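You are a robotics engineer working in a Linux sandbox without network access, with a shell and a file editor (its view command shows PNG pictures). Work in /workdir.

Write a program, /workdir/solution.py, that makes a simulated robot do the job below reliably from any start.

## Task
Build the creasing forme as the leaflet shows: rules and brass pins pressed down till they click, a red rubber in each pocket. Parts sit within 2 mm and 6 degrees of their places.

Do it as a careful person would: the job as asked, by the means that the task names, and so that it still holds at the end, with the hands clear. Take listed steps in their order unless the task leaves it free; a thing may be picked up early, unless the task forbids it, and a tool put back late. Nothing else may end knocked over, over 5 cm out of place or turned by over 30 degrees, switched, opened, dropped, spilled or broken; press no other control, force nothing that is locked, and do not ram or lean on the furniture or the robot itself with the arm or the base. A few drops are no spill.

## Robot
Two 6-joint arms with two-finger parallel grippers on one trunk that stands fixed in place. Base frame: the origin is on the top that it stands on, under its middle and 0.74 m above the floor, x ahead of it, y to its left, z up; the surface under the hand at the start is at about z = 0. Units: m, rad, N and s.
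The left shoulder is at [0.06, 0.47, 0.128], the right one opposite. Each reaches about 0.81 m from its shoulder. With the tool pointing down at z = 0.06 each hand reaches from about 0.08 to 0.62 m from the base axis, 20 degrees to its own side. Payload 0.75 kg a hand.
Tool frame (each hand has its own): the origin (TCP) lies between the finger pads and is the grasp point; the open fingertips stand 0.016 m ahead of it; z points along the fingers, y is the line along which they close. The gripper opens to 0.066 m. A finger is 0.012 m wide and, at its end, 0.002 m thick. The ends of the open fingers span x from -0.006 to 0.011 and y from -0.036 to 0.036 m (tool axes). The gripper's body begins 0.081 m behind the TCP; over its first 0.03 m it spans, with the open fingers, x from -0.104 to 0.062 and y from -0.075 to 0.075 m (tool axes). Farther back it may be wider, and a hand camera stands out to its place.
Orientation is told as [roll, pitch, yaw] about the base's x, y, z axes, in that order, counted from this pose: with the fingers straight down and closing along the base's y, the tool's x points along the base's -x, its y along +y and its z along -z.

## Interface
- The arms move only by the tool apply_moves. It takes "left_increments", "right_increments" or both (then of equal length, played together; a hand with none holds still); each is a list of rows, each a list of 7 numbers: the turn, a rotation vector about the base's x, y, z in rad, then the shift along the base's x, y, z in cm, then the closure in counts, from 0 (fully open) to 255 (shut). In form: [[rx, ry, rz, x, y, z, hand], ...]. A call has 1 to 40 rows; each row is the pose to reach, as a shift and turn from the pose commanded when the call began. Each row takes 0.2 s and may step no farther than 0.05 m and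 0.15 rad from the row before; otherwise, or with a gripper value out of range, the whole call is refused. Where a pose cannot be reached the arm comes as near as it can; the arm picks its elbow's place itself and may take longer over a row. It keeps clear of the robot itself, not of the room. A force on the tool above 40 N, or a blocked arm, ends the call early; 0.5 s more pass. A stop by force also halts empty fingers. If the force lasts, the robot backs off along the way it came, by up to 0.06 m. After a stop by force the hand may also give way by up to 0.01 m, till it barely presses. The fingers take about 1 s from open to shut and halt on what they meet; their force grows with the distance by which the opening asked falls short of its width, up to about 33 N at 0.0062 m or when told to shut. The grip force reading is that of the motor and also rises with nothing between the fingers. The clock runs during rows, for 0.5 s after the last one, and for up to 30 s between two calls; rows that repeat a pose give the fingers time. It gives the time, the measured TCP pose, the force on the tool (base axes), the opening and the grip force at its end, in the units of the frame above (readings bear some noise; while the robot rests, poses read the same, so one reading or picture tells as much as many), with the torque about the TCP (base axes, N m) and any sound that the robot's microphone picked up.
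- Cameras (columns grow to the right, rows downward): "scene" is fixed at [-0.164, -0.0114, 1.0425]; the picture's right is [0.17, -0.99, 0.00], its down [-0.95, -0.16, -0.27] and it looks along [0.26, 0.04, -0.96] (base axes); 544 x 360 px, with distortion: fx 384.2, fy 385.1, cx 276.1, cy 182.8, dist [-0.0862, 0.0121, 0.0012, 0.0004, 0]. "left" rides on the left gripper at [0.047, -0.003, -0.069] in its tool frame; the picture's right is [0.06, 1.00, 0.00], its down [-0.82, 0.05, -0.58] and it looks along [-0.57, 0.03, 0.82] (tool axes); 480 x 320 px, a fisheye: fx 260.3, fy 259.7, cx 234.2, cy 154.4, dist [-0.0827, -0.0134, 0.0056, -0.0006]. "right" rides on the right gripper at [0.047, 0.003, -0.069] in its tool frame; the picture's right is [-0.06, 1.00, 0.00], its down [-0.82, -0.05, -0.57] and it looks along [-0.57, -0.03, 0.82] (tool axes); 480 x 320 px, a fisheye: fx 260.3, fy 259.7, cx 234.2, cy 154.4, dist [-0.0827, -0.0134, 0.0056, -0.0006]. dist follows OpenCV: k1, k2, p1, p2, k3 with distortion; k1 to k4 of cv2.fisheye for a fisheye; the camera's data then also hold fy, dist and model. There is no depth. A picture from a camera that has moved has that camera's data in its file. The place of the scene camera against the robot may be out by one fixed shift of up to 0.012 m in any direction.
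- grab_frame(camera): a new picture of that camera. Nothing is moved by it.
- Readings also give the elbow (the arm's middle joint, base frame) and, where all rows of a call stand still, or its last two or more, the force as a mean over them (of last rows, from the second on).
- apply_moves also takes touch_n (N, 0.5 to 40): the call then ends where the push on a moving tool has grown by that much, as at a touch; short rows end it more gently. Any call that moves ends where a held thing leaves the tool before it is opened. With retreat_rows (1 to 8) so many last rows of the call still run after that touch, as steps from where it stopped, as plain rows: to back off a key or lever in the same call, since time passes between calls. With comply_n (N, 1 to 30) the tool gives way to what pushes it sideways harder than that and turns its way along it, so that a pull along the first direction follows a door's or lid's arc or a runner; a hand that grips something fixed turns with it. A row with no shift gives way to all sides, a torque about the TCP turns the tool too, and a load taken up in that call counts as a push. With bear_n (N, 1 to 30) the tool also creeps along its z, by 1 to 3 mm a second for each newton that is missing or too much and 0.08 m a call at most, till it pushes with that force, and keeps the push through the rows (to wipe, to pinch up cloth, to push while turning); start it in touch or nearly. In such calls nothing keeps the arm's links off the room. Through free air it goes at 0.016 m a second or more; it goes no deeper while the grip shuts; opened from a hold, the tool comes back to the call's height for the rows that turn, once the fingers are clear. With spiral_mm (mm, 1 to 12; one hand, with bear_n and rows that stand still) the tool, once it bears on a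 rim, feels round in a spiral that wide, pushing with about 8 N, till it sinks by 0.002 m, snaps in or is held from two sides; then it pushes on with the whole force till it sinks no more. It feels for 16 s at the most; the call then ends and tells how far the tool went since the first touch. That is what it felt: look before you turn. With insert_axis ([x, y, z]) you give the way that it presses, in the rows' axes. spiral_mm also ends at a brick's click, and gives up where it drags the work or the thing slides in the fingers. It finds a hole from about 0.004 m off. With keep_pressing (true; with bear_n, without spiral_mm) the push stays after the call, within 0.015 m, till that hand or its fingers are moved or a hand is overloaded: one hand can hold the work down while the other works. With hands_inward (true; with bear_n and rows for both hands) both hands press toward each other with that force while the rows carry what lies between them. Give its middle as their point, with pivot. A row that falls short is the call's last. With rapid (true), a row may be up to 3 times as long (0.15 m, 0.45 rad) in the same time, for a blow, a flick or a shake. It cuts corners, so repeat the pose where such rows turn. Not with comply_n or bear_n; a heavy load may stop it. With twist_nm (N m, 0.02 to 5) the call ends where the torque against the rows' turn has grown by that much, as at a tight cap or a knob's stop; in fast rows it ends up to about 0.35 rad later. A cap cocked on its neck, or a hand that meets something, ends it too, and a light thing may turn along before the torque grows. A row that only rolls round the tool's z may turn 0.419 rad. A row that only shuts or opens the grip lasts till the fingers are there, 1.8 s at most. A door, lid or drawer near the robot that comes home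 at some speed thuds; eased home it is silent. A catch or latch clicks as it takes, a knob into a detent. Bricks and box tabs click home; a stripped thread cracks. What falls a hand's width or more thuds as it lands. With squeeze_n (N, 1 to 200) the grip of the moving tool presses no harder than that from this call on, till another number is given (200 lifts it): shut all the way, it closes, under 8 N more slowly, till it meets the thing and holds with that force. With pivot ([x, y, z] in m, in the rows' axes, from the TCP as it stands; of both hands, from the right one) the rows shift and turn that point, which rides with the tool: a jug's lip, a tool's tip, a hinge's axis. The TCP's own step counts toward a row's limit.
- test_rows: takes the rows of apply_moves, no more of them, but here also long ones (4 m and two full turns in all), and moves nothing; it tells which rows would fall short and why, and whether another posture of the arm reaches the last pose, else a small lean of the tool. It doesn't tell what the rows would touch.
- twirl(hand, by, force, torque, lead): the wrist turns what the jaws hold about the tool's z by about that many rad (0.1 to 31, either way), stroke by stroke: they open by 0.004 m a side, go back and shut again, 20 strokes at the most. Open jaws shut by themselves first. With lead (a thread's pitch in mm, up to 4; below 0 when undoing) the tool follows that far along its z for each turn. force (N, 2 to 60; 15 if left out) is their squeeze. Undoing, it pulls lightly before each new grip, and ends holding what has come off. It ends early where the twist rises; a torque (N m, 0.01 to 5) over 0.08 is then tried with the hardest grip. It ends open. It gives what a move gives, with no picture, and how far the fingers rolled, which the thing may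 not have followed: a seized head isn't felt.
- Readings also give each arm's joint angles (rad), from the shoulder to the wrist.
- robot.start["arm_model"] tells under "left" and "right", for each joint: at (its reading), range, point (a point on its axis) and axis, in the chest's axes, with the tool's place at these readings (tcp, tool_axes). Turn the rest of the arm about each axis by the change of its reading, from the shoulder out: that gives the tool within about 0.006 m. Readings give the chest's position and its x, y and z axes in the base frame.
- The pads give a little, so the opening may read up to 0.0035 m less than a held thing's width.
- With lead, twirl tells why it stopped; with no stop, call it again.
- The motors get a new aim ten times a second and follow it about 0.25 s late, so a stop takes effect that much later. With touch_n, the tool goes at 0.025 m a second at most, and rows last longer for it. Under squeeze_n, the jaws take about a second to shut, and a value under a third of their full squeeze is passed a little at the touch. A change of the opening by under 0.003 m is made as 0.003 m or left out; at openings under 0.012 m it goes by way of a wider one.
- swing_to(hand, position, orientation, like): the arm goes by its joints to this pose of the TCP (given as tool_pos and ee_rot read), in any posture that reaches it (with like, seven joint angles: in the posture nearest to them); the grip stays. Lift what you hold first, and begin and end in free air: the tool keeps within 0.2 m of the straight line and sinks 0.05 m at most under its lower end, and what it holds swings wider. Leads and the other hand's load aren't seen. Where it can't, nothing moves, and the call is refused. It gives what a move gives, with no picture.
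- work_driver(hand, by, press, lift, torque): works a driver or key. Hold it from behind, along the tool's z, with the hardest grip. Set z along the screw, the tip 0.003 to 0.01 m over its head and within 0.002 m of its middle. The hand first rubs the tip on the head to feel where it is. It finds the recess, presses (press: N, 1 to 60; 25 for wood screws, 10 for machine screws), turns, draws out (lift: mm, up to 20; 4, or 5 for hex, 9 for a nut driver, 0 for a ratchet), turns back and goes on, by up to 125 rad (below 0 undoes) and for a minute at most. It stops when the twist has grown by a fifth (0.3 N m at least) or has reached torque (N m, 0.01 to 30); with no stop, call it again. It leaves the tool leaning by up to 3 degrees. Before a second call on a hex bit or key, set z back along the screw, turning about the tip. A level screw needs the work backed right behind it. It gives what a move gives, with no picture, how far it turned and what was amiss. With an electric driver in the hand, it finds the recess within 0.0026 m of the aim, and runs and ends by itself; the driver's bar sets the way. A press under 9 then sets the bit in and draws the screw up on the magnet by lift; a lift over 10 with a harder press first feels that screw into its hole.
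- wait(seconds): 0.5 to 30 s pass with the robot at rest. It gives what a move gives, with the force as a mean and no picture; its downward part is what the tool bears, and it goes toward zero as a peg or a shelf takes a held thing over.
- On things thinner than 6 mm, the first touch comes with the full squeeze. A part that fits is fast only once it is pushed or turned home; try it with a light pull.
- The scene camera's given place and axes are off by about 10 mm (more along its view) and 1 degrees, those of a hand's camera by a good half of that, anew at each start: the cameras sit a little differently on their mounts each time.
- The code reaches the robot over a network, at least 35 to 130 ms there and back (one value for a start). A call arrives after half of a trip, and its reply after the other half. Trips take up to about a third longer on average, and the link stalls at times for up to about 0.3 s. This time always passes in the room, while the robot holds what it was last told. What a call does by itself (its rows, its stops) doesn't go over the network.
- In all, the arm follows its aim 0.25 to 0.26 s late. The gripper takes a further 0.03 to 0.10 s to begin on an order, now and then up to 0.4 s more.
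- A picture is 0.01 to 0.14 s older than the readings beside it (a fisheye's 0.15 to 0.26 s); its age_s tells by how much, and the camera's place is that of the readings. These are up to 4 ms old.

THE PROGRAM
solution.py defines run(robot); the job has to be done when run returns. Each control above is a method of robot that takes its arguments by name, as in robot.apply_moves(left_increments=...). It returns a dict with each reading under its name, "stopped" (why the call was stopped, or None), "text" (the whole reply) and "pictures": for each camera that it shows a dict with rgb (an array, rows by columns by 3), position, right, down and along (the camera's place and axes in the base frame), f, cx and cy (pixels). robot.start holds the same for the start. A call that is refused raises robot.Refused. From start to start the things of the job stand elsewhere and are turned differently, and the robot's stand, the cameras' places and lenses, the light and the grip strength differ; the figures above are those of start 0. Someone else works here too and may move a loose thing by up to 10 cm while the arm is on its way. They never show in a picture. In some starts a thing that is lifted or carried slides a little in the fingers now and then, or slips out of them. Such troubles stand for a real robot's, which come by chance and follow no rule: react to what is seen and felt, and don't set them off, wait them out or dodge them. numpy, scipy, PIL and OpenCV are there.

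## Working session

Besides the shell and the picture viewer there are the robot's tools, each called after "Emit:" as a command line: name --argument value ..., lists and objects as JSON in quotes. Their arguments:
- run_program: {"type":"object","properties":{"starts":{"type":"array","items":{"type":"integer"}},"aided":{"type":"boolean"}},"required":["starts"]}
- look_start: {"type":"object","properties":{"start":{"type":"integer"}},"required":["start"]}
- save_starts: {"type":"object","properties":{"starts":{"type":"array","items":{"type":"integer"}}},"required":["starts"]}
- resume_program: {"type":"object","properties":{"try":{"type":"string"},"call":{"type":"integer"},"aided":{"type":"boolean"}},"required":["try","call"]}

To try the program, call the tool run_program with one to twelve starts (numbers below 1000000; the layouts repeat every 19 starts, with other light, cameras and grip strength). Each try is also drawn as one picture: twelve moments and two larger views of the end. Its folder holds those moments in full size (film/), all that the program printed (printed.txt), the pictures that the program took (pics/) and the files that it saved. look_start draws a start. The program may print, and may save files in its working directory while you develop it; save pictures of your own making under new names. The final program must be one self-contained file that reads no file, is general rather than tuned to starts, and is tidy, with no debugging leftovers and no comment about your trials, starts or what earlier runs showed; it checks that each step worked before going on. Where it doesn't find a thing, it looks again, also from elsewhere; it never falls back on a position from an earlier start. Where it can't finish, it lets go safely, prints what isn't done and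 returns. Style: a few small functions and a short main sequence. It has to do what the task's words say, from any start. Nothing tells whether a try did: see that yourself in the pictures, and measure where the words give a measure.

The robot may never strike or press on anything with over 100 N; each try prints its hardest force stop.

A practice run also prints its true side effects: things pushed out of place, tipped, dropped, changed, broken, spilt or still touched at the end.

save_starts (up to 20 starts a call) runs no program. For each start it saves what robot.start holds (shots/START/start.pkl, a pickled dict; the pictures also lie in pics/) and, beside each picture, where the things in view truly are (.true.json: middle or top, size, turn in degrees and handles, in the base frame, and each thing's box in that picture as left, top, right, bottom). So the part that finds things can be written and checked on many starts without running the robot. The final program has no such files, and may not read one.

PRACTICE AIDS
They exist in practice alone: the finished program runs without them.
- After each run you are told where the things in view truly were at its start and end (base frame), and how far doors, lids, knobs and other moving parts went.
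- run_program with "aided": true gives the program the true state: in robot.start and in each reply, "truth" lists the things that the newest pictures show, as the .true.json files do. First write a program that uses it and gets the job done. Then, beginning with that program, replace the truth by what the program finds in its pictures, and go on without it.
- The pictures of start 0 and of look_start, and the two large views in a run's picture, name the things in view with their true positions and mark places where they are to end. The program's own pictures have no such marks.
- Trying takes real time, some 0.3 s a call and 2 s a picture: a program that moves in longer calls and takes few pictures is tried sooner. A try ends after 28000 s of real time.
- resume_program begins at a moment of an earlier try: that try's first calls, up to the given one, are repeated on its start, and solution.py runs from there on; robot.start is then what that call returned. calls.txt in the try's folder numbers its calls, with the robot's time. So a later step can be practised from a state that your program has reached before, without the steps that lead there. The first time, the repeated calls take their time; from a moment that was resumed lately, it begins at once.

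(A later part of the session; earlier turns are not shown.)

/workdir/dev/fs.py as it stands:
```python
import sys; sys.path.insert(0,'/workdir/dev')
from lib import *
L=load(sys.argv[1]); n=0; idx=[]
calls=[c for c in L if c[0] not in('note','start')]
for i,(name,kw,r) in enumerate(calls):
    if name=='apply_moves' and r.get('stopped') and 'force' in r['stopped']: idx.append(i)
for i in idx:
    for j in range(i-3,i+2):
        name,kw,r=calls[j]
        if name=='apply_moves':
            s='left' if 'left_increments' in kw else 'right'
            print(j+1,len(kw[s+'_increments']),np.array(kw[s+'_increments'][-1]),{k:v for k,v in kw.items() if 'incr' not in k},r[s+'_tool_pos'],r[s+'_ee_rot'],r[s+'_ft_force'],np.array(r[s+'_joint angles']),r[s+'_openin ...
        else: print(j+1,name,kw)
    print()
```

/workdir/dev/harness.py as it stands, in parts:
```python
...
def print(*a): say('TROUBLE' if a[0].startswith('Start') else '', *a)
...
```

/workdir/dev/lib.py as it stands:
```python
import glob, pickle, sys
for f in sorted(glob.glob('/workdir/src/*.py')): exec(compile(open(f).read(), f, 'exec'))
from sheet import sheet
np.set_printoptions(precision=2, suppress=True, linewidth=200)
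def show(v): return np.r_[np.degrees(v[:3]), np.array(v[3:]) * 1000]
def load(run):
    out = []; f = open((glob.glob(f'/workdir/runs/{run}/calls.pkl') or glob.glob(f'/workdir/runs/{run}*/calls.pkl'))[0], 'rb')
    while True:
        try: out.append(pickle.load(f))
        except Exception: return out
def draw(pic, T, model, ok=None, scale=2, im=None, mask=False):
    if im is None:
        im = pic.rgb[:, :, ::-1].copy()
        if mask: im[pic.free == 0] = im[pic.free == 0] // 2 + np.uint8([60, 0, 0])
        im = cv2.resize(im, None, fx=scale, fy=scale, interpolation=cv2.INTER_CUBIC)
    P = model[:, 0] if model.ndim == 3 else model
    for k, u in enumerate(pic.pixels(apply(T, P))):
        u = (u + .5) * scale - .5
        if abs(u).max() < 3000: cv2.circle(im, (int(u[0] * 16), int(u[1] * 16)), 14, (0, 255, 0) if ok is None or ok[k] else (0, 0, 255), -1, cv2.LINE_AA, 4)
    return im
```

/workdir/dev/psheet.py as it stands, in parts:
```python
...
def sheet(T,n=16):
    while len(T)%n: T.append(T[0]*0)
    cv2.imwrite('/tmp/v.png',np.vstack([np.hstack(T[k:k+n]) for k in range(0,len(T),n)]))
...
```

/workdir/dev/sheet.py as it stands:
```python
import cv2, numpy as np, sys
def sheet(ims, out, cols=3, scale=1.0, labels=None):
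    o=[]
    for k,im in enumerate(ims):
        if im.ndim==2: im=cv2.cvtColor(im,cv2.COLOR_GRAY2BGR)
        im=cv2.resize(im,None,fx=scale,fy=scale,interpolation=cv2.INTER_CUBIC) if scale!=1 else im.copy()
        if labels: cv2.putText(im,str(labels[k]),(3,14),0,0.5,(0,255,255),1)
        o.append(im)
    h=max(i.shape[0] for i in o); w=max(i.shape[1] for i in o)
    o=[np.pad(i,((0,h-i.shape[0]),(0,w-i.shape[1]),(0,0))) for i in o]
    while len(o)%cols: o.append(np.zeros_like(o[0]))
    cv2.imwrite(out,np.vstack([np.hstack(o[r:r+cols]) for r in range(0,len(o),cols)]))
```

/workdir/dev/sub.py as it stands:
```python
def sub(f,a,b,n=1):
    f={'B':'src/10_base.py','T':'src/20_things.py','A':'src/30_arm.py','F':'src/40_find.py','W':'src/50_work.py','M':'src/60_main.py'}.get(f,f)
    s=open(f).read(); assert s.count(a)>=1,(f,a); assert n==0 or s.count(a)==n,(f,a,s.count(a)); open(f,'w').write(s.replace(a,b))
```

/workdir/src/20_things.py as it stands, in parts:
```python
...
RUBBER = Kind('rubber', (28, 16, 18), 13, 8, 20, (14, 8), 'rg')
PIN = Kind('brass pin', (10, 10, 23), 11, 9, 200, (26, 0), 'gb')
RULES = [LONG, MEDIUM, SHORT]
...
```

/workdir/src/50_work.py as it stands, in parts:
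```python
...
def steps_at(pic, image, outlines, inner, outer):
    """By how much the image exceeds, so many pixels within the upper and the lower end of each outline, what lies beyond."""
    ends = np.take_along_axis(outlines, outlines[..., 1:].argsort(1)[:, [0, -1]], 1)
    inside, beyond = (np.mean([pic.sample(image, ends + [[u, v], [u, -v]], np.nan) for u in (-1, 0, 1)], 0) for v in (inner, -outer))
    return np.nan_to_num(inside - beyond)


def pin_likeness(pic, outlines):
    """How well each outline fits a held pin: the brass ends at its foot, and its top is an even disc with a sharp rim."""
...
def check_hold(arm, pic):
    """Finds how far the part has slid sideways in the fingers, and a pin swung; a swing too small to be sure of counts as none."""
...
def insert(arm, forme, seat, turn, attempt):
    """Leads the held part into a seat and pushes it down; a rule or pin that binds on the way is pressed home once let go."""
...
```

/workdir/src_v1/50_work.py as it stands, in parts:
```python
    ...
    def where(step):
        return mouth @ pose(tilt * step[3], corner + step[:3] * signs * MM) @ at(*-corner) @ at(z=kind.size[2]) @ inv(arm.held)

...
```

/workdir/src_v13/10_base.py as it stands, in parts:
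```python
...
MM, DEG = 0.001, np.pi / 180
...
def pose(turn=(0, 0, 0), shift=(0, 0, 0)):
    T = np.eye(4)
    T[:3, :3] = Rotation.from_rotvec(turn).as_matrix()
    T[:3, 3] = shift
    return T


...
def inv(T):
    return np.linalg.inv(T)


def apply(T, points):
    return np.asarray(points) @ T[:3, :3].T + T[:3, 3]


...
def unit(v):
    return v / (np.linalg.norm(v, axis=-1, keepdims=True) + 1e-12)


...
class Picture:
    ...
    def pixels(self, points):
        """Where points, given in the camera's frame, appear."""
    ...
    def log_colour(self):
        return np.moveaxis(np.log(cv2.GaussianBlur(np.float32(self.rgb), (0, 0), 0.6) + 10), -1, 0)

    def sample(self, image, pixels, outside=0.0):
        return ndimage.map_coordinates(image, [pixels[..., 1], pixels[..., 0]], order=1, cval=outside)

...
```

```bash
cd /workdir && cat > dev/holde.py <<'EOF'
"""evaluates check_hold on dev/holdc.pkl"""
import sys; sys.path.insert(0,'/workdir/dev')
import lib; from lib import *
K={k.name:k for k in RULES+[PIN,RUBBER]}
LOG=[]; lib.say=lambda *a: LOG.append(a); lib.note=lambda **k:0; lib.truth_near=lambda a:''
class A: pass
rows=[]
D=pickle.load(open('/workdir/dev/holdc.pkl','rb'))
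for j,o in enumerate(D):
    a=A(); a.load=K[o['kind']]; a.held=o['held']; a.camera=o['camera']; check_hold(a,Picture(o['pic']))
    e=[]
    for H in (o['held'],a.held):
        W=o['tool']@H; c=apply(W,[0,0,-a.load.size[2]/2]); lev=unit(np.cross(o['tool'][:3,1],[0,0,1]))
        e+=[(c-o['centre'])@lev/MM]
    rows.append((o['kind'],o['run'],o['cam'],o['n'],j,*e,LOG[-1][1],LOG[-1][2]))
for kind in K:
    R=[r for r in rows if r[0]==kind]
    if not R: continue
    E=np.array([r[5:] for r in R])
    print(kind,len(R),'before rms %.2f after rms %.2f; >2mm before %d after %d; score pct'%(np.sqrt((E[:,0]**2).mean()),np.sqrt((E[:,1]**2).mean()),(abs(E[:,0])>2).sum(),(abs(E[:,1])>2).sum()),np.percentile(E[:,2],[0,5,10,25,50,90]))
    for r in R:
        if abs(r[6])>2 or len(sys.argv)>1 and r[7]<float(sys.argv[1]) and kind!='rubber': print('   ',r[1],r[2],r[3],r[4],'%.1f -> %.1f  score %.3f slide %.1f'%r[5:])
EOF
python3 dev/holde.py 0.12 | head -90
```

```text
long rule 169 before rms 1.78 after rms 2.04; >2mm before 11 after 13; score pct [0.04 0.06 0.07 0.09 0.14 0.17]
    051_start1903 right 0 18 0.9 -> 0.9  score 0.081 slide -0.0
    051_start1903 right 2 20 0.0 -> 1.4  score 0.074 slide 1.4
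    051_start1903 right 3 21 -0.0 -> 1.2  score 0.065 slide 1.2
    051_start1903 right 4 22 0.1 -> 1.3  score 0.057 slide 1.2
    051_start1910 left 0 84 -0.1 -> 1.5  score 0.083 slide 1.6
    051_start1910 left 1 85 0.6 -> 0.6  score 0.088 slide -0.0
    051_start1910 left 2 86 -1.2 -> 0.0  score 0.089 slide 1.2
    051_start1910 left 3 87 -0.2 -> 1.0  score 0.078 slide 1.2
    051_start1910 left 4 88 -0.7 -> 0.5  score 0.081 slide 1.2
    051_start1912 right 2 111 -0.5 -> -0.1  score 0.116 slide 0.4
    051_start1912 right 3 112 -0.4 -> -0.4  score 0.103 slide -0.0
    051_start1914 right 0 159 -0.2 -> 0.8  score 0.082 slide 1.0
    051_start1914 right 1 160 1.5 -> 1.1  score 0.092 slide -0.4
    051_start1914 right 2 161 -0.8 -> 0.8  score 0.072 slide 1.6
    051_start1914 right 3 162 1.3 -> 0.9  score 0.082 slide -0.4
    051_start1914 right 4 163 -0.1 -> 1.1  score 0.076 slide 1.2
    051_start1914 right 5 164 0.0 -> 2.0  score 0.067 slide 2.0
    051_start1917 left 0 233 0.2 -> 0.2  score 0.116 slide -0.0
    051_start1917 left 1 234 -0.2 -> -0.4  score 0.106 slide -0.2
    051_start1917 left 4 237 -0.1 -> -0.5  score 0.116 slide -0.4
    054_start3801 left 0 255 1.0 -> 2.0  score 0.099 slide 1.0
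    054_start3801 right 1 256 -1.4 -> -0.2  score 0.082 slide 1.2
    054_start3801 right 2 257 -4.1 -> 0.1  score 0.093 slide 4.2
    054_start3801 left 3 258 -0.2 -> 0.6  score 0.076 slide 0.8
    054_start3801 left 4 259 0.4 -> 0.6  score 0.069 slide 0.2
    054_start3803 right 0 275 -0.1 -> 0.9  score 0.073 slide 1.0
    054_start3803 right 3 278 0.5 -> 1.7  score 0.072 slide 1.2
    054_start3803 right 4 279 0.6 -> 1.4  score 0.064 slide 0.8
    054_start3803 right 5 280 -0.2 -> 1.6  score 0.070 slide 1.8
    054_start3805 left 1 297 -0.2 -> 2.2  score 0.057 slide 2.4
    054_start3805 left 2 298 2.6 -> 2.6  score 0.072 slide -0.0
    054_start3805 right 4 300 -2.4 -> 0.0  score 0.115 slide 2.4
    054_start3805 right 6 302 0.7 -> 0.5  score 0.111 slide -0.2
    054_start3810 left 0 349 -1.3 -> 0.3  score 0.107 slide 1.6
    054_start3810 left 1 350 -0.3 -> 1.3  score 0.117 slide 1.6
    054_start3810 left 2 351 -1.0 -> 0.8  score 0.111 slide 1.8
    054_start3810 left 4 353 -0.1 -> 1.3  score 0.106 slide 1.4
    054_start3814 right 0 394 -0.8 -> -0.2  score 0.114 slide 0.6
    054_start3814 right 4 398 -0.8 -> 0.6  score 0.113 slide 1.4
    054_start3824 left 1 487 -0.7 -> -1.5  score 0.082 slide -0.8
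    054_start3824 right 3 489 -1.1 -> -0.5  score 0.110 slide 0.6
    054_start3824 right 4 490 0.1 -> 1.3  score 0.053 slide 1.2
    054_start3824 right 5 491 1.2 -> 1.2  score 0.084 slide -0.0
    058_start3822 right 0 546 1.0 -> -4.8  score 0.089 slide -5.8
    058_start3822 right 1 547 -5.6 -> -5.2  score 0.090 slide 0.4
    058_start3822 right 2 548 -5.6 -> -6.6  score 0.064 slide -1.0
    058_start3822 right 3 549 -5.8 -> -3.6  score 0.054 slide 2.2
    058_start3822 right 4 550 -3.9 -> -7.9  score 0.095 slide -4.0
    058_start3822 right 5 551 -7.9 -> -6.7  score 0.051 slide 1.2
    058_start3822 right 6 552 -6.6 -> -11.6  score 0.044 slide -5.0
    058_start3822 right 7 553 -12.2 -> -9.4  score 0.067 slide 2.8
    058_start3822 right 8 554 -9.0 -> -13.8  score 0.060 slide -4.8
    058_start3832 right 0 635 0.9 -> 0.9  score 0.051 slide -0.0
    058_start3832 right 1 636 1.0 -> 1.0  score 0.049 slide -0.0
    058_start3832 right 2 637 1.6 -> 1.0  score 0.057 slide -0.6
    058_start3832 right 3 638 -0.5 -> 0.9  score 0.046 slide 1.4
    058_start3832 right 4 639 -0.9 -> 0.5  score 0.042 slide 1.4
    058_start3833 right 0 660 -0.2 -> 1.4  score 0.066 slide 1.6
    058_start3833 right 1 661 0.0 -> 1.2  score 0.076 slide 1.2
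    058_start3833 right 2 662 -0.5 -> 0.5  score 0.079 slide 1.0
    058_start3833 right 3 663 -0.2 -> 1.4  score 0.078 slide 1.6
    058_start3837 left 0 718 -0.6 -> 0.2  score 0.104 slide 0.8
    058_start3843 left 2 742 -1.1 -> -1.3  score 0.108 slide -0.2
medium rule 237 before rms 0.83 after rms 0.79; >2mm before 10 after 8; score pct [0.1  0.11 0.11 0.13 0.15 0.18]
    051_start1906 right 1 44 -0.8 -> -0.6  score 0.113 slide 0.2
    051_start1906 right 2 45 -0.6 -> -1.0  score 0.106 slide -0.4
    051_start1906 right 3 46 -0.6 -> -0.4  score 0.109 slide 0.2
    051_start1906 right 4 47 -0.1 -> -0.1  score 0.112 slide -0.0
    051_start1906 right 5 48 0.1 -> 0.5  score 0.112 slide 0.4
    051_start1906 right 6 49 0.3 -> 0.3  score 0.098 slide -0.0
    051_start1908 right 2 70 -0.5 -> -0.5  score 0.114 slide -0.0
    051_start1912 left 3 116 -0.4 -> -0.2  score 0.111 slide 0.2
    051_start1917 right 1 239 0.6 -> 0.6  score 0.115 slide -0.0
    051_start1917 right 2 240 0.7 -> -0.1  score 0.118 slide -0.8
    051_start1917 right 3 241 0.1 -> 0.3  score 0.110 slide 0.2
    051_start1917 right 5 243 0.2 -> 0.2  score 0.112 slide -0.0
    051_start1917 right 6 244 -0.6 -> 0.0  score 0.107 slide 0.6
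    051_start1917 right 7 245 0.0 -> 0.0  score 0.114 slide -0.0
    051_start1917 right 8 246 -0.1 -> -0.3  score 0.098 slide -0.2
    054_start3805 left 3 306 0.9 -> 3.7  score 0.125 slide 2.8
    054_start3805 left 8 311 1.6 -> 4.6  score 0.123 slide 3.0
    054_start3814 left 5 404 0.1 -> 0.1  score 0.114 slide -0.0
    054_start3816 left 5 449 -1.0 -> 2.2  score 0.141 slide 3.2
    054_start3817 right 1 467 2.5 -> 2.3  score 0.155 slide -0.2
    054_start3817 right 2 468 2.0 -> 3.2  score 0.153 slide 1.2
    054_start3817 right 6 472 1.2 -> 1.0  score 0.105 slide -0.2
    054_start3824 left 1 493 0.5 -> 3.7  score 0.132 slide 3.2
    058_start3819 right 0 513 -1.0 -> -0.6  score 0.106 slide 0.4
    058_start3819 right 1 514 1.8 -> 1.2  score 0.118 slide -0.6
```

```bash
cd /workdir && cp -r src src_v14 && PYTHONPATH=dev python3 - <<'EOF'
from sub import sub
sub('W','''    """How well each outline fits a held part: its tint ends there."""
    if kind is PIN:
        return pin_likeness(pic, outlines)
    return steps_at(pic, np.tanh(np.subtract(*pic.log_colour()[kind.tint]) / 2), outlines, 2.3, 0.7).sum(1)
''','''    """How well each outline fits a held part: its tint ends there. What is black, like a finger that hides an end, has no tint."""
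    if kind is PIN:
        return pin_likeness(pic, outlines)
    tint = np.tanh(np.subtract(*pic.log_colour()[kind.tint]) / 2)
    return steps_at(pic, np.where(pic.light > 0.003, tint, np.nan), outlines, 2.3, 0.7).sum(1)
''')
EOF
python3 dev/holde.py 0.06 | cut -c1-150 | head -70
```

```text
long rule 169 before rms 1.78 after rms 1.77; >2mm before 11 after 12; score pct [0.   0.02 0.06 0.09 0.14 0.17]
    051_start1903 right 4 22 0.1 -> 1.3  score 0.057 slide 1.2
    051_start1914 right 5 164 0.0 -> 2.0  score 0.067 slide 2.0
    054_start3801 left 0 255 1.0 -> 2.0  score 0.099 slide 1.0
    054_start3805 left 1 297 -0.2 -> 2.2  score 0.057 slide 2.4
    054_start3805 left 2 298 2.6 -> 2.6  score 0.072 slide -0.0
    054_start3824 right 4 490 0.1 -> 1.3  score 0.053 slide 1.2
    058_start3822 right 0 546 1.0 -> 1.0  score 0.001 slide 4.8
    058_start3822 right 1 547 -5.6 -> -5.6  score 0.000 slide -10.0
    058_start3822 right 2 548 -5.6 -> -5.6  score 0.000 slide -10.0
    058_start3822 right 3 549 -5.8 -> -5.8  score 0.000 slide -10.0
    058_start3822 right 4 550 -3.9 -> -3.9  score 0.001 slide 8.8
    058_start3822 right 5 551 -7.9 -> -7.9  score 0.000 slide -10.0
    058_start3822 right 6 552 -6.6 -> -6.6  score 0.000 slide -10.0
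    058_start3822 right 7 553 -12.2 -> -12.2  score 0.000 slide -10.0
    058_start3822 right 8 554 -9.0 -> -9.0  score 0.000 slide -10.0
    058_start3832 right 0 635 0.9 -> 0.9  score 0.051 slide -0.0
    058_start3832 right 1 636 1.0 -> 1.0  score 0.049 slide -0.0
    058_start3832 right 2 637 1.6 -> 1.0  score 0.057 slide -0.6
    058_start3832 right 3 638 -0.5 -> 0.9  score 0.046 slide 1.4
    058_start3832 right 4 639 -0.9 -> 0.5  score 0.042 slide 1.4
medium rule 237 before rms 0.83 after rms 0.79; >2mm before 10 after 8; score pct [0.08 0.11 0.11 0.13 0.15 0.18]
    054_start3805 left 3 306 0.9 -> 3.7  score 0.125 slide 2.8
    054_start3805 left 8 311 1.6 -> 4.6  score 0.123 slide 3.0
    054_start3816 left 5 449 -1.0 -> 2.2  score 0.141 slide 3.2
    054_start3817 right 1 467 2.5 -> 2.3  score 0.155 slide -0.2
    054_start3817 right 2 468 2.0 -> 3.2  score 0.153 slide 1.2
    054_start3824 left 1 493 0.5 -> 3.7  score 0.132 slide 3.2
    058_start3836 right 0 702 -0.1 -> 2.3  score 0.124 slide 2.4
    058_start3836 right 1 703 2.6 -> 3.0  score 0.180 slide 0.4
short rule 190 before rms 1.63 after rms 0.52; >2mm before 25 after 1; score pct [0.09 0.12 0.14 0.15 0.16 0.18]
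    058_start3832 left 1 647 1.0 -> 3.0  score 0.115 slide 2.0
rubber 169 before rms 1.09 after rms 0.60; >2mm before 10 after 3; score pct [0.29 0.34 0.35 0.38 0.42 0.46]
    054_start3824 left 0 502 3.0 -> 2.8  score 0.361 slide -0.2
    058_start3825 right 0 603 1.5 -> 2.7  score 0.421 slide 1.2
    058_start3843 left 1 758 -0.2 -> 2.8  score 0.287 slide 3.0
```

```bash
cd /workdir && cat > dev/holdx.py <<'EOF'
import sys; sys.path.insert(0,'/workdir/dev')
import lib; from lib import *
K={k.name:k for k in RULES+[PIN,RUBBER]}
lib.say=lambda *a: 0; lib.note=lambda **k:0; lib.truth_near=lambda a:''
class A: pass
D=pickle.load(open('/workdir/dev/holdc.pkl','rb')); ims=[]
for j in map(int,sys.argv[1:]):
    o=D[j]; a=A(); a.load=K[o['kind']]; a.held=o['held']; a.camera=o['camera']; pic=Picture(o['pic']); check_hold(a,pic)
    top=a.load.corners[a.load.corners[:,2]==0]; H=inv(a.camera)@o['held']; T=inv(a.camera)@a.held
    im=draw(pic,H,top,np.zeros(len(top),bool),4); im=draw(pic,T,top,None,4,im)
    u=pic.pixels(apply(T,np.array([[0,0,0]])))[0]*4; x0=int(u[0])-130
    ims.append(im[:900,x0:x0+260])
sheet(ims,'/workdir/v/a.png',len(ims),1,sys.argv[1:])
EOF
python3 dev/holdx.py 306 311 449 493 702 647
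```

```text
(no output)
```

View /workdir/v/a.png

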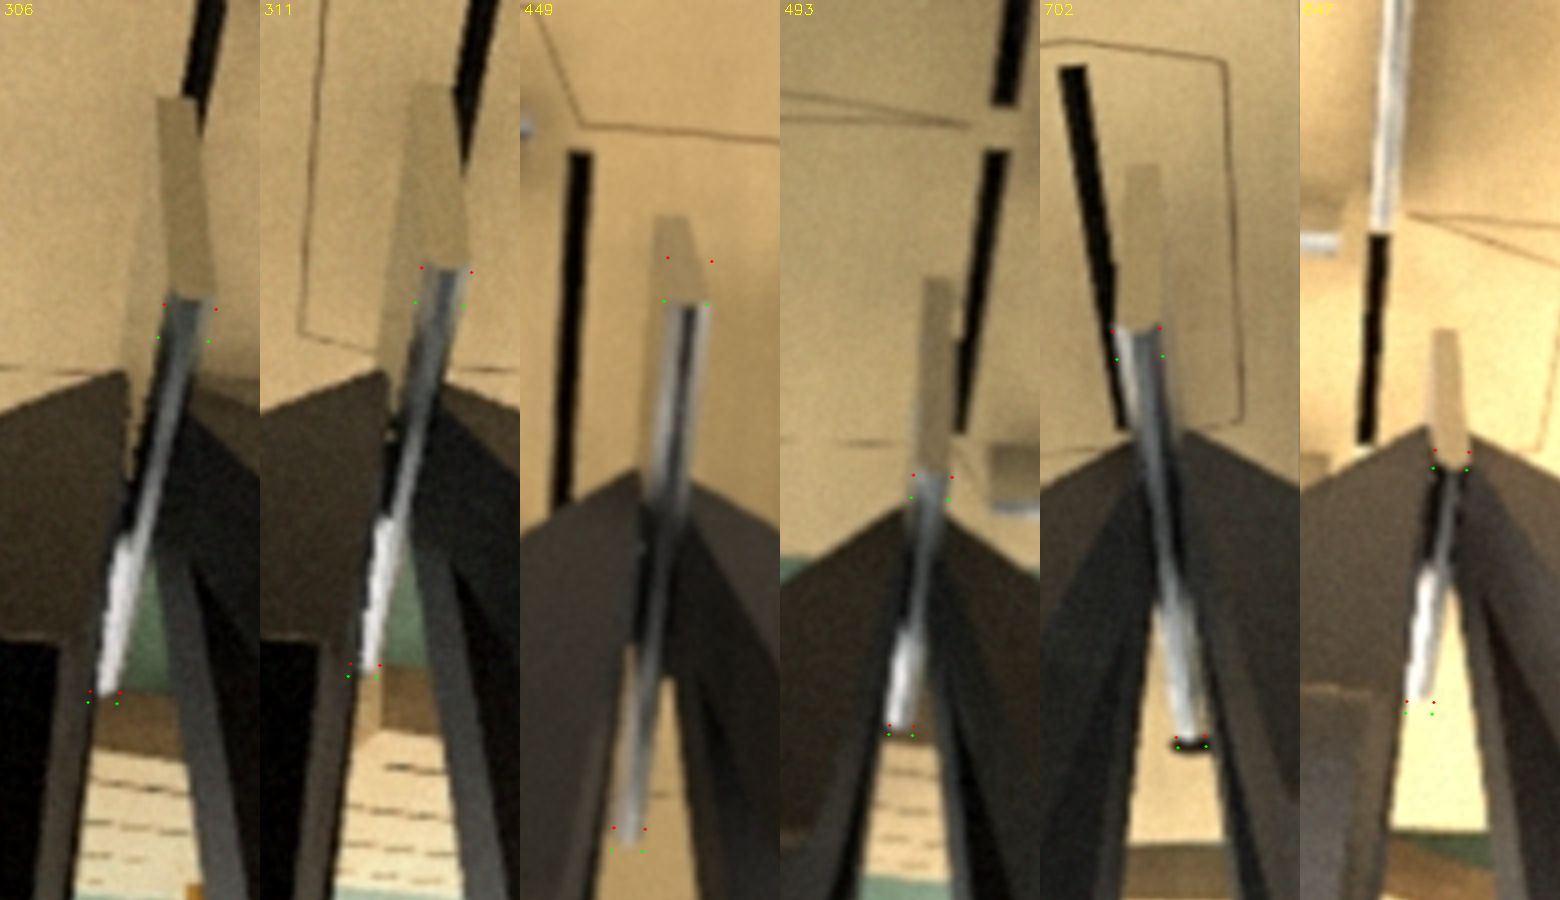

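```bash
cd /workdir && cat > dev/holdy.py <<'EOF'
import sys; sys.path.insert(0,'/workdir/dev')
import lib; from lib import *
K={k.name:k for k in RULES+[PIN,RUBBER]}
D=pickle.load(open('/workdir/dev/holdc.pkl','rb'))
slides=np.arange(-10,10,0.2); C=[]
OFF=[(2.3,0.7),(1.5,1.5),(1.0,2.0),(1.9,1.1)]
for o in D:
    if '3822' in o['run'] and o['kind']=='long rule': continue
    kind=K[o['kind']]; held=o['held']; pic=Picture(o['pic'])
    section=apply(held,kind.corners[kind.corners[:,2]==0] if kind in RULES else kind.corners)*[1,0,1]
    level=np.cross([0,1,0],held[:3,2]); lev=unit(np.cross(o['tool'][:3,1],[0,0,1]))
    sh=[pose((0,0,0),level*s*MM) for s in slides]
    outl=pic.pixels(np.array([apply(inv(o['camera'])@s,section) for s in sh]))
    tint=np.tanh(np.subtract(*pic.log_colour()[kind.tint])/2); tint=np.where(pic.light>0.003,tint,np.nan)
    err=np.array([(apply(o['tool']@s@held,[0,0,-kind.size[2]/2])-o['centre'])@lev/MM for s in sh])
    C.append((o['kind'],err,[steps_at(pic,tint,outl,*f) for f in OFF]))
prior=np.exp(-0.5*(slides/8)**2)
for fi,ni,w in [(0,0,1),(0,0,.6),(0,0,.4),(0,1,1),(0,1,.6),(0,1,.4),(0,2,1),(0,2,.6),(0,3,.6),(3,1,.6),(1,1,.6),(3,3,.6),(3,2,.6)]:
    s=f'far {OFF[fi]} near {OFF[ni]} w {w}: '
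    for kind in K:
        E=[]
        for k,err,S in C:
            if k!=kind: continue
            sc=(S[fi][:,0]+w*S[ni][:,1])*prior
            E.append(err[sc.argmax()] if sc.max()>0.025*w else err[50])
        if E: E=np.array(E); s+='%s %.2f/%.2f/%d  '%(kind[:3],E.mean(),np.sqrt((E**2).mean()),(abs(E)>1.8).sum())
    print(s)
EOF
python3 dev/holdy.py
```

```text
far (2.3, 0.7) near (2.3, 0.7) w 1: lon 0.21/0.71/4  med 0.16/0.79/9  sho 0.24/0.52/2  rub 0.17/0.60/3  
far (2.3, 0.7) near (2.3, 0.7) w 0.6: lon 0.18/0.70/4  med -0.00/0.57/2  sho 0.16/0.50/2  rub 0.17/0.61/3  
far (2.3, 0.7) near (2.3, 0.7) w 0.4: lon 0.16/0.69/3  med -0.04/0.54/1  sho 0.11/0.50/2  rub 0.18/0.59/3  
far (2.3, 0.7) near (1.5, 1.5) w 1: lon 0.04/0.51/0  med 0.05/0.58/2  sho 0.10/0.47/2  rub 0.01/0.61/3  
far (2.3, 0.7) near (1.5, 1.5) w 0.6: lon 0.02/0.51/0  med -0.03/0.52/0  sho 0.07/0.49/2  rub 0.06/0.60/3  
far (2.3, 0.7) near (1.5, 1.5) w 0.4: lon 0.01/0.51/0  med -0.06/0.54/1  sho 0.05/0.49/2  rub 0.09/0.60/3  
far (2.3, 0.7) near (1.0, 2.0) w 1: lon -0.06/0.47/0  med -0.01/0.54/2  sho -0.02/0.47/2  rub -0.11/0.61/3  
far (2.3, 0.7) near (1.0, 2.0) w 0.6: lon -0.06/0.47/0  med -0.06/0.52/0  sho -0.01/0.48/2  rub 0.00/0.61/3  
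far (2.3, 0.7) near (1.9, 1.1) w 0.6: lon 0.10/0.60/2  med -0.01/0.53/1  sho 0.12/0.50/2  rub 0.12/0.60/3  
far (1.9, 1.1) near (1.5, 1.5) w 0.6: lon 0.11/0.50/0  med 0.09/0.53/1  sho 0.17/0.52/2  rub 0.17/0.64/4  
far (1.5, 1.5) near (1.5, 1.5) w 0.6: lon 0.19/0.50/0  med 0.21/0.57/1  sho 0.27/0.57/2  rub 0.32/0.71/4  
far (1.9, 1.1) near (1.9, 1.1) w 0.6: lon 0.19/0.59/2  med 0.11/0.53/1  sho 0.23/0.54/2  rub 0.23/0.66/4  
far (1.9, 1.1) near (1.0, 2.0) w 0.6: lon 0.01/0.45/0  med 0.06/0.52/1  sho 0.10/0.50/2  rub 0.14/0.64/4  
```

```bash
cd /workdir && PYTHONPATH=dev python3 - <<'EOF'
from sub import sub
sub('W','''def steps_at(pic, image, outlines, inner, outer):
    """By how much the image exceeds, so many pixels within the upper and the lower end of each outline, what lies beyond."""
    ends = np.take_along_axis(outlines, outlines[..., 1:].argsort(1)[:, [0, -1]], 1)
    inside, beyond = (np.mean([pic.sample(image, ends + [[u, v], [u, -v]], np.nan) for u in (-1, 0, 1)], 0) for v in (inner, -outer))
''','''def steps_at(pic, image, outlines, inset=0.0):
    """By how much the image, within the upper and the lower end of each outline, exceeds what lies beyond."""
    ends = np.take_along_axis(outlines, outlines[..., 1:].argsort(1)[:, [0, -1]], 1) + [[0, inset], [0, 0]]
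    inside, beyond = (np.mean([pic.sample(image, ends + [[u, v], [u, -v]], np.nan) for u in (-1, 0, 1)], 0) for v in (1.5, -1.5))
''')
sub('W',"0.35), outlines, 1.5, 1.5)[:, 0]","0.35), outlines)[:, 0]")
sub('W','''    """How well each outline fits a held part: its tint ends there. What is black, like a finger that hides an end, has no tint."""
''','''    """How well each outline fits a held part: its tint ends there, above all at the end nearer the camera.
    What is black, like a finger that hides an end, has no tint."""
''')
sub('W',"outlines, 2.3, 0.7).sum(1)","outlines, 0.8) @ [1.6, 1]")
EOF
python3 dev/holde.py | cut -c1-150 | grep -v 3822 | head -30; grep -n "steps_at" src/*.py | cut -c1-160
```

```text
long rule 169 before rms 1.78 after rms 1.70; >2mm before 11 after 8; score pct [0.   0.02 0.07 0.09 0.21 0.25]
medium rule 237 before rms 0.83 after rms 0.52; >2mm before 10 after 0; score pct [0.12 0.17 0.18 0.2  0.22 0.26]
short rule 190 before rms 1.63 after rms 0.48; >2mm before 25 after 2; score pct [0.1  0.18 0.19 0.21 0.22 0.25]
    058_start3832 left 1 647 1.0 -> 3.0  score 0.161 slide 2.0
    058_start3832 left 2 648 4.1 -> 2.1  score 0.189 slide -2.0
rubber 169 before rms 1.09 after rms 0.60; >2mm before 10 after 3; score pct [0.41 0.44 0.45 0.48 0.52 0.58]
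    054_start3824 left 0 502 3.0 -> 2.6  score 0.533 slide -0.4
    058_start3825 right 0 603 1.5 -> 2.5  score 0.587 slide 1.0
    058_start3843 left 1 758 -0.2 -> 2.8  score 0.468 slide 3.0
src/50_work.py:183:def steps_at(pic, image, outlines, inset=0.0):
src/50_work.py:200:    foot = steps_at(pic, np.minimum(np.tanh(np.subtract(*colour[PIN.tint]) / 2), 0.35), outlines)[:, 0]
src/50_work.py:210:    return steps_at(pic, np.where(pic.light > 0.003, tint, np.nan), outlines, 0.8) @ [1.6, 1]
```

```bash
cd /workdir && sed -n 574,745p runs/058_start3822/out.txt | grep -v "sight\|pull\|stage\|push " | cut -c1-210 | head -60; python3 dev/fs.py 058_start3822 | cut -c1-220 | head -30
```

```text
  GAVE UP at [-100.    0.]
  tamp [ 0.02 -0.01  0.17  0.84 -0.43 -0.67] long c [0.201, -0.069, 0.029] y-90 t0 [0.017, 0.04] dz19.1
  failed the long rule does not go in
LOST? 0.0017  (array([ 0.17, -0.07,  0.05]), [([0.201, -0.069, 0.029], -90.0, 0, [0.017, 0.04]), ([0.124, -0.253, 0.022], 57.0, 0, [0.01, 0.033]), ([0.143, -0.223, 0.022], 57.0, 0, [0.01, 0.033]), ([0.163, -0.1
TROUBLE Starting afresh: the long rule does not go in.
checkpoint 754
long rule [('left', 0.8, 0, array([60.,  0.]))] True 47.0
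    * 831.6 stopped in row 3 (left hand): the force on the tool passed its limit at 40 N (the readings are from after the stop); the commanded pose is now the measured one
  failed stopped in row 3 (left hand): the force on the tool passed its limit at 40 N (the readings are from after the stop); the commanded pose is now the measured one
TROUBLE Starting afresh: stopped in row 3 (left hand): the force on the tool passed its limit at 40 N (the readings are from after the stop); the commanded pose is now the measured one.
checkpoint 765
long rule [('left', 0.9, 0, array([60.,  0.]))] True 837.6
  closed long rule [ 0.02 -0.24  0.24 -0.59 -0.24  1.63] opening 0.0
  failed the long rule was not gripped
TROUBLE Starting afresh: the long rule was not gripped.
checkpoint 777
fallen long rule 172 0.99 [  0.15  -3.82   0.43 191.84 -74.09  15.88]
  pushed 8.5 left 27.7  -
  closed long rule [ 0. -0. -0.  0.  0.  0.] opening 0.0222
  up 0.0222 -
  offered [1.34 0.15 1.94 0.47 0.32 0.91] 0.0222 -
  taking [ 1.17 -0.03  2.14  0.84  0.38  0.6 ] long c [0.173, 0.032, 0.117] y90 t135 [0.107, 0.128] dz17.9
  closed long rule [ 0.29 -0.26 -0.32 -0.66 -0.47  0.28] opening 0.0019
  handed 0.0019 long c [0.174, 0.03, 0.118] y86 t136 [0.108, 0.128] dz15.5
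long rule [('left', 3.2, 0, array([60.,  0.]))] True 899.7
  tamp [-0.25 -0.32  0.02 -0.43  0.19  1.55] long c [0.172, 0.108, 0.029] y90 t179 [0.017, 0.04] dz20.1
  hold 0.115 -2.2 0.0 long c [0.173, 0.108, 0.051] y90 t179 [0.039, 0.063] dz21.4
  off [ 0.   -0.07  0.    1.41  0.    0.83]
  enter 0 4 [-1  1] q2 2.07 miss
  pushed 19.5 left 0.1  long c [0.175, 0.1, 0.017] y90 t180 [0.005, 0.028] dz20.1
  placed 0  long c [0.175, 0.1, 0.017] y90 t180 [0.005, 0.028] dz62.1
checkpoint 858
  home 0 left
    * 968.8 stopped in row 3 (left hand): the force on the tool passed its limit at 44 N (the readings are from after the stop); the commanded pose is now the measured one
  failed stopped in row 3 (left hand): the force on the tool passed its limit at 44 N (the readings are from after the stop); the commanded pose is now the measured one
  home 0.35 left
    * 984.4 stopped in row 3 (left hand): the force on the tool passed its limit at 45 N (the readings are from after the stop); the commanded pose is now the measured one
  failed stopped in row 3 (left hand): the force on the tool passed its limit at 45 N (the readings are from after the stop); the commanded pose is now the measured one
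  home -0.35 left
  pushed 40.5 left 0.0  long c [0.175, 0.1, 0.017] y90 t179 [0.005, 0.028] dz28.7
  closed long rule [ 0.22 -0.17 -0.25 -0.25 -0.13 -0.78] opening 0.0017
  offered [ 1.17 -0.04  2.14  0.84  0.38  0.59] 0.0017 long c [0.176, 0.031, 0.126] y89 t135 [0.117, 0.135] dz13.7
  taking [ 1.23  0.19  1.87  0.52  0.37 -2.36] long c [0.175, 0.032, 0.126] y88 t135 [0.117, 0.135] dz9.8
  closed long rule [-0.12  0.16  0.34  0.65  0.43  0.2 ] opening 0.0222
  handed 0.0222 long c [0.175, 0.032, 0.126] y88 t135 [0.117, 0.135] dz10.2
  offered [1.35 0.16 1.93 0.47 0.3  0.92] 0.0222 -
  taking [ 1.19 -0.04  2.15  0.77  0.37  0.69] long c [0.172, 0.033, 0.124] y90 t45 [0.115, 0.134] dz14.6
  closed long rule [-0.28  0.08 -0.23  0.1  -0.04  0.21] opening 0.0017
  handed 0.0017 long c [0.172, 0.033, 0.124] y89 t45 [0.115, 0.134] dz15.3
long rule [('left', 2.7, 0, array([60.,  0.]))] True 1054.7
  tamp [-0.12  0.12 -0.46 -0.68  0.    0.23] long c [0.176, 0.108, 0.029] y90 t1 [0.017, 0.04] dz18.7
760 grab_frame {'camera': 'left'}
761 3 [  0.04   0.     0.01   0.09   0.66  -2.1  216.  ] {} [0.1711, -0.0722, 0.0517] [-0.07, 0.035, 0.101] [1.5, -12.9, 26.8] [1.35 0.74 0.   1.03 0.04 1.31 1.45] 0.0114 
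762 grab_frame {'camera': 'left'}
763 3 [  0.04   0.01  -0.01   0.     0.71  -2.04 216.  ] {} [0.1707, -0.0734, 0.0521] [-0.077, 0.035, 0.101] [-3.3, 12.9, -1.9] [1.35 0.74 0.   1.03 0.05 1.3  1.45] 0.0102 stopped in row 3 (left hand): 
764 6 [ -0.02  -0.01  -0.     0.01   0.06   5.89 216.  ] {} [0.1698, -0.0716, 0.0894] [-0.066, 0.038, 0.098] [0.2, 2.0, -8.4] [1.35 0.71 0.   0.95 0.05 1.42 1.45] 0.01 

872 3 [  0.01   0.     0.    -0.05   0.17  -0.27 243.  ] {} [0.1677, 0.0917, 0.0426] [-0.017, -0.033, -1.459] [-1.3, 1.7, 17.7] [ 1.28  0.26  0.    1.88  0.03  0.98 -0.19] 0.0029 
873 3 [  0.01   0.01   0.    -0.15   0.21  -0.38 243.  ] {} [0.1676, 0.0918, 0.0426] [-0.017, -0.033, -1.459] [2.4, -6.7, 24.8] [ 1.28  0.26  0.    1.88  0.03  0.98 -0.19] 0.0028 
874 3 [  0.02   0.01   0.    -0.11   0.33  -0.52 243.  ] {} [0.1676, 0.0917, 0.0426] [-0.016, -0.035, -1.459] [4.6, -11.6, 31.4] [ 1.28  0.26  0.    1.88  0.03  0.97 -0.19] 0.0028 
875 3 [  0.02   0.01   0.    -0.16   0.48  -0.72 243.  ] {} [0.1676, 0.0922, 0.0428] [-0.016, -0.033, -1.459] [-0.1, 2.8, -0.3] [ 1.28  0.26  0.    1.88  0.02  0.98 -0.19] 0.0027 stopped in row 3 (left hand): 
876 6 [ -0.02  -0.    -0.01  -0.05  -0.11   5.39 243.  ] {} [0.1663, 0.0934, 0.0838] [-0.019, -0.026, -1.461] [-0.5, 1.8, -9.2] [ 1.28  0.19  0.    1.82  0.03  1.11 -0.19] 0.0028 

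887 3 [  0.01  -0.     0.    -0.12   0.15  -0.27 243.  ] {} [0.138, 0.0923, 0.0422] [-0.019, -0.023, -1.454] [2.2, -7.2, 23.4] [ 1.36  0.24  0.    1.9   0.03  0.98 -0.11] 0.0029 
888 3 [  0.01   0.01  -0.     0.02   0.25  -0.36 243.  ] {} [0.138, 0.0923, 0.0422] [-0.021, -0.024, -1.454] [1.0, -5.5, 28.1] [ 1.35  0.24  0.    1.9   0.03  0.97 -0.12] 0.0028 
889 3 [  0.02   0.     0.    -0.08   0.34  -0.51 243.  ] {} [0.138, 0.0923, 0.0422] [-0.021, -0.026, -1.454] [1.9, -10.4, 35.0] [ 1.35  0.24  0.    1.91  0.03  0.97 -0.12] 0.0029 
890 3 [  0.02   0.01   0.    -0.12   0.49  -0.7  243.  ] {} [0.138, 0.0924, 0.0424] [-0.019, -0.028, -1.454] [0.5, -0.7, 0.7] [ 1.36  0.24  0.    1.91  0.03  0.97 -0.11] 0.0028 stopped in row 3 (left hand): 
891 6 [ -0.02  -0.    -0.01  -0.06  -0.11   5.38 243.  ] {} [0.1365, 0.0938, 0.0835] [-0.026, -0.017, -1.462] [-2.3, 0.5, -8.6] [ 1.36  0.17  0.    1.84  0.03  1.11 -0.12] 0.0028 
```

```bash
cd /workdir && rm -rf src_v14 && cp -r src src_v14 && dev/final.sh && python3 -m pyflakes solution.py 2>&1 | head; grep -n "say\|note(\|truth\|checkpoint\|brief\|open(" solution.py | head; cat src/30_arm.py
```

```text
undefined set()
unused {'_', 'run'}
1508 solution.py
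0
python3.13: No module named pyflakes


# ---------------------------------------------------------------- an arm

JOINTS = [0, 1, 3, 4, 5, 6]
STIFFNESS = np.array([43, 265, 227, 10, 37, 10])
SLACK = np.array([0.3, 2.5, 0.5, 0.3, 0.3, 0.3]) / 1000
FULL_OPENING = 66 * MM
STRETCHED = 0.55


def detour(points, centre, room):
    """Bends a line of points so that it keeps this much room round an upright obstacle, as far as its ends allow."""
    out = (points - centre) * [1, 1, 0]
    distance, along = np.linalg.norm(out, axis=1), np.linalg.norm(points - points[0], axis=1)
    wanted = np.minimum(room, np.minimum(distance[0] + along, distance[-1] + along[::-1]))
    return points + unit(out) * np.maximum(wanted - distance, 0)[:, None]


class Arm:
    """Moves one arm and sees with its camera. Poses are true ones: the readings, corrected by what the camera saw."""

    def __init__(self, robot, side):
        model, chest = robot.start['arm_model'][side], np.array(robot.start['chest position'])
        self.robot, self.side, self.other, self.parked = robot, side, None, False
        self.grip, self.load, self.held, self.heard, self.failed_at = 0, None, None, '', []
        self.home, self.range = np.array(model['at'])[JOINTS], np.array(model['range'])[JOINTS]
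        self.axes, self.points = unit(np.array(model['axis'])[JOINTS]), np.array(model['point'])[JOINTS] + chest
        self.home_tool = from_axes(model['tool_axes'], model['tcp'] + chest)
        self.shoulder = self.points[1]
        self.offsets, self.way = np.zeros(6), np.zeros(6)
        self.read(robot.start)
        self.settle()
        self.camera = inv(self.forward(self.joints)) @ Picture(robot.start['pictures'][side]).pose

    def read(self, reply):
        self.reply = reply
        self.joints = np.array(reply[self.side + '_joint angles'])[JOINTS]
        self.opening = reply[self.side + '_opening']
        self.heard += str(reply.get('heard', ''))

    @property
    def clicked(self):
        return self.heard.rfind('snap') > self.heard.rfind('pop')

    def forward(self, joints, jacobian=False):
        T, axes, points = np.eye(4), [], []
        turns = Rotation.from_rotvec(self.axes * (joints - self.home)[:, None]).as_matrix()
        for axis, point, turn in zip(self.axes, self.points, turns):
            axes.append(T[:3, :3] @ axis)
            points.append(apply(T, point))
            T[:3, 3] += T[:3, :3] @ (point - turn @ point)
            T[:3, :3] = T[:3, :3] @ turn
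        T = T @ self.home_tool
        return (T, np.hstack([axes, np.cross(axes, T[:3, 3] - points)]).T) if jacobian else T

    @property
    def tool(self):
        return self.forward(self.joints + self.offsets)

    def heading(self, point):
        """The yaw at which the hand's camera looks away from the shoulder."""
        return np.arctan2(*(point[:2] - self.shoulder[:2])[::-1])

    def solve(self, target, seed=None):
        """The joint readings that truly put the tool at the target, elbow up; None if there are none."""
        if seed is None:
            bearing = self.heading(target[:3, 3])
            roll = (yaw_of(target @ DOWN) - bearing + np.pi) % (2 * np.pi) - np.pi
            waist = self.home[0] + self.axes[0, 2] * (bearing - self.heading(self.points[4]))
            seed = np.array([waist, 0.3, 1.6, 0, 1.2, np.sign(self.axes[5, 2]) * roll])
        joints = seed + self.offsets
        for _ in range(20):
            T, J = self.forward(joints, True)
            error = gap(T, target)
            if abs(error).max() < 1e-5:
                joints = joints - self.offsets
                return joints if (abs(joints - self.range.mean(1)) < np.diff(self.range)[:, 0] / 2 - 0.04).all() else None
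            step = np.linalg.solve(J.T @ J + 1e-6 * np.eye(6), J.T @ error)
            joints = joints + step / max(1, abs(step).max() / 0.4)
        return None

    def crowding(self, T):
        """By how much the hand, at this tool pose, is too near its arm's base or the camera pole."""
        low, high, middle, front = apply(T, np.array([[0, 0, -55], [0, 0, -200], [0, 0, -90], [-100, 0, -95]]) * MM)[:, :2]
        base = min(np.linalg.norm(point - self.shoulder[:2]) for point in (low, high))
        behind_pole = 0.112 - middle[0] if middle[1] * self.shoulder[1] < 0 else 0
        return max(0, 0.175 - base, 0.11 - np.linalg.norm(middle), 0.05 - np.linalg.norm(front), behind_pole)

    def command(self, joints, wrench=np.zeros(6)):
        """The aim that brings the soft joints to these angles against sag and friction, and exerts a wrench there."""
        T, J = self.forward(joints + self.offsets, True)
        reach = np.linalg.norm((T[:3, 3] - self.shoulder)[:2])
        sag = np.array([0, 3 - 60 * reach, -7, 0, 0, 0]) / 1000
        play = np.array([2, 8 + 25 * reach, 5.8, 2.2, 2.7, 3.5]) / 1000
        return joints + sag + self.way * play + J.T @ wrench / STIFFNESS

    def settle(self):
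        """In free air: takes the place that the arm has reached as the one it was sent to."""
        self.want, self.turned, self.aim = self.joints, self.joints, self.command(self.joints)

    def relax(self):
        """In touch: stops pushing, and stays where it is."""
        self.want, self.turned, self.way = self.joints, self.joints, np.zeros(6)
        self.play([self.joints], rest=0)

    def play(self, path, wrenches=None, rest=2, **options):
        """Leads the joints through a list of angles and lets them come to rest."""
        aims = [self.aim]
        for joints, wrench in zip(path, wrenches or np.zeros((len(path), 6))):
            before = self.way[1]
            self.turned = np.where(self.way * (joints - self.turned) > 0, joints, self.turned)
            self.way = np.where(abs(joints - self.turned) > SLACK, np.sign(joints - self.turned), self.way)
            if self.way[1] != before:
                aims.append(self.command(self.want, wrench))
            self.want = joints
            aims.append(self.command(joints, wrench))
        poses = [self.forward(self.aim)]
        for a, b in zip(aims, aims[1:]):
            step = gap(self.forward(a), self.forward(b))
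            count = 1 + int(max(np.linalg.norm(step[:3]) / 0.145, np.linalg.norm(step[3:]) / 0.048))
            poses += [self.forward(q) for q in np.linspace(a, b, count + 1)[1:]]
        poses, self.aim = poses + poses[-1:] * rest, aims[-1]
        for first in range(0, len(poses) - 1, 40):
            rows = [[*(gap(poses[first], T) * [1, 1, 1, 100, 100, 100]).tolist(), self.grip] for T in poses[first + 1:first + 41]]
            fault = self.send(rows, options)
            if fault:
                self.way = np.zeros(6)
                self.settle()
                raise Trouble(fault)

    def send(self, rows, options):
        """Plays rows on the robot; gives what went wrong, if anything did."""
        try:
            self.read(self.robot.apply_moves(**{self.side + '_increments': rows}, **options))
        except self.robot.Refused as refusal:
            return str(refusal)
        brief(self)
        return self.reply['stopped'] or 'out of reach' in self.reply['text'] and 'the arm fell short'

    def follow(self, targets, forces=None, point=None, dead=(0, 0.012), **options):
        """Leads the tool through poses, pushing with these forces at a point. The shoulder, which sticks the most, is not
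        turned for a step within its dead band, onward and back: the tool leans a little about the point instead."""
        path, wrenches = [self.want], []
        for target, force in zip(targets, np.zeros((len(targets), 3)) if forces is None else forces):
            joints, lever = self.solve(target, path[-1]), np.zeros(3) if point is None else point - target[:3, 3]
            if joints is None:
                raise Trouble('a pose is out of reach')
            back = path[-1][1] - joints[1]
            if -dead[0] < back * self.way[1] < dead[1] and self.way[1]:
                J = self.forward(joints + self.offsets, True)[1]
                lean = np.linalg.solve(J, np.r_[J[:3, 1], np.cross(lever, J[:3, 1])])
                joints = joints + lean * back / lean[1]
            path.append(joints)
            wrenches.append(np.r_[np.cross(lever, force), force])
        self.play(path[1:], wrenches, **options)

    def go(self, target, step=35 * MM, **options):
        """Goes on a straight line to a pose in free air."""
        start = self.forward(self.want + self.offsets)
        way = gap(start, target)
        count = 1 + int(max(np.linalg.norm(way[:3]) / 0.13, np.linalg.norm(way[3:]) / step))
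        self.follow([moved(start, way * (k + 1) / count) for k in range(count)], **options)
        self.settle()

    def travel(self, target, parking=False):
        """Goes to a pose above the work, whichever way round the wrist has to turn, once the other arm, if empty, is away."""
        goal, self.parked = self.solve(target), False
        if goal is None:
            raise Trouble('a pose is out of reach')
        if not parking and not self.other.load:
            self.other.park()
        start = self.forward(self.want + self.offsets)[:3, 3]
        count = 1 + int(max(np.linalg.norm(target[:3, 3] - start) / (42 * MM), np.linalg.norm(gap(self.tool, target)[:3]) / 0.13,
                            abs(goal - self.want)[5] / 0.2))
        path, points = [], detour(detour(np.linspace(start, target[:3, 3], count + 1), self.shoulder, 0.21), np.zeros(3), 0.16)
        for joints, point in zip(np.linspace(self.want, goal, count + 1)[1:], points[1:]):
            T = self.forward(joints + self.offsets)
            T[:3, 3] = point
            straight = self.solve(T, joints)
            path.append(joints if straight is None else straight)
        self.play(path)
        self.settle()

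    def rise(self, height):
        """Goes straight up, at first slowly, from where the tool is; by the shoulder alone where there is no straight way.
        If it is stopped once clear of the work, as by the robot's own body, it steps toward the middle of its reach."""
        start, J = self.forward(self.joints + self.offsets, True)
        self.settle()
        path = [self.joints]
        for z in (2 * MM, 6 * MM, 11 * MM, 17 * MM, height):
            joints = self.solve(at(z=z) @ start, path[-1])
            if joints is None or abs(joints - path[-1]).max() > 0.4:
                joints = path[-1] + np.eye(6)[1] * (start[2, 3] + z - self.forward(path[-1] + self.offsets)[2, 3]) / J[5, 1]
            path.append(joints)
        try:
            self.play(path[1:], rest=0)
        except Trouble as trouble:
            if self.tool[2, 3] < 50 * MM or 'left the tool' in str(trouble):
                raise
            out = (start[:3, 3] - self.shoulder) * [1, 1, 0]
            aside = at(*unit(out) * np.sign(0.28 - np.linalg.norm(out)) * 35 * MM)
            self.follow([aside @ self.tool, aside @ at(z=height) @ start])
        self.settle()

    def park(self):
        if not self.parked:
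            point = self.shoulder + [0.25, 0, 0.11]
            self.travel(at(*point) @ DOWN, parking=True)
            self.parked = True

    def open_to(self, width):
        """Sets the opening for the moves to come."""
        self.grip = int(round(255 * (1 - width / FULL_OPENING)))

    def look(self, masked=True):
        reply = self.robot.grab_frame(camera=self.side)
        self.heard += str(reply.get('heard', ''))
        pic = Picture(reply['pictures'][self.side])
        rows, columns = np.indices(pic.free.shape)
        pic.free[np.hypot(columns - pic.centre[0], rows - pic.centre[1]) > 0.88 * pic.focal[0]] = 0
        for side in (1, -1) * masked:
            pic.hide(pic.pixels(apply(inv(self.camera), finger_outline(self.opening, side))), 3)
        pic.pose = self.tool @ self.camera
        return pic
```

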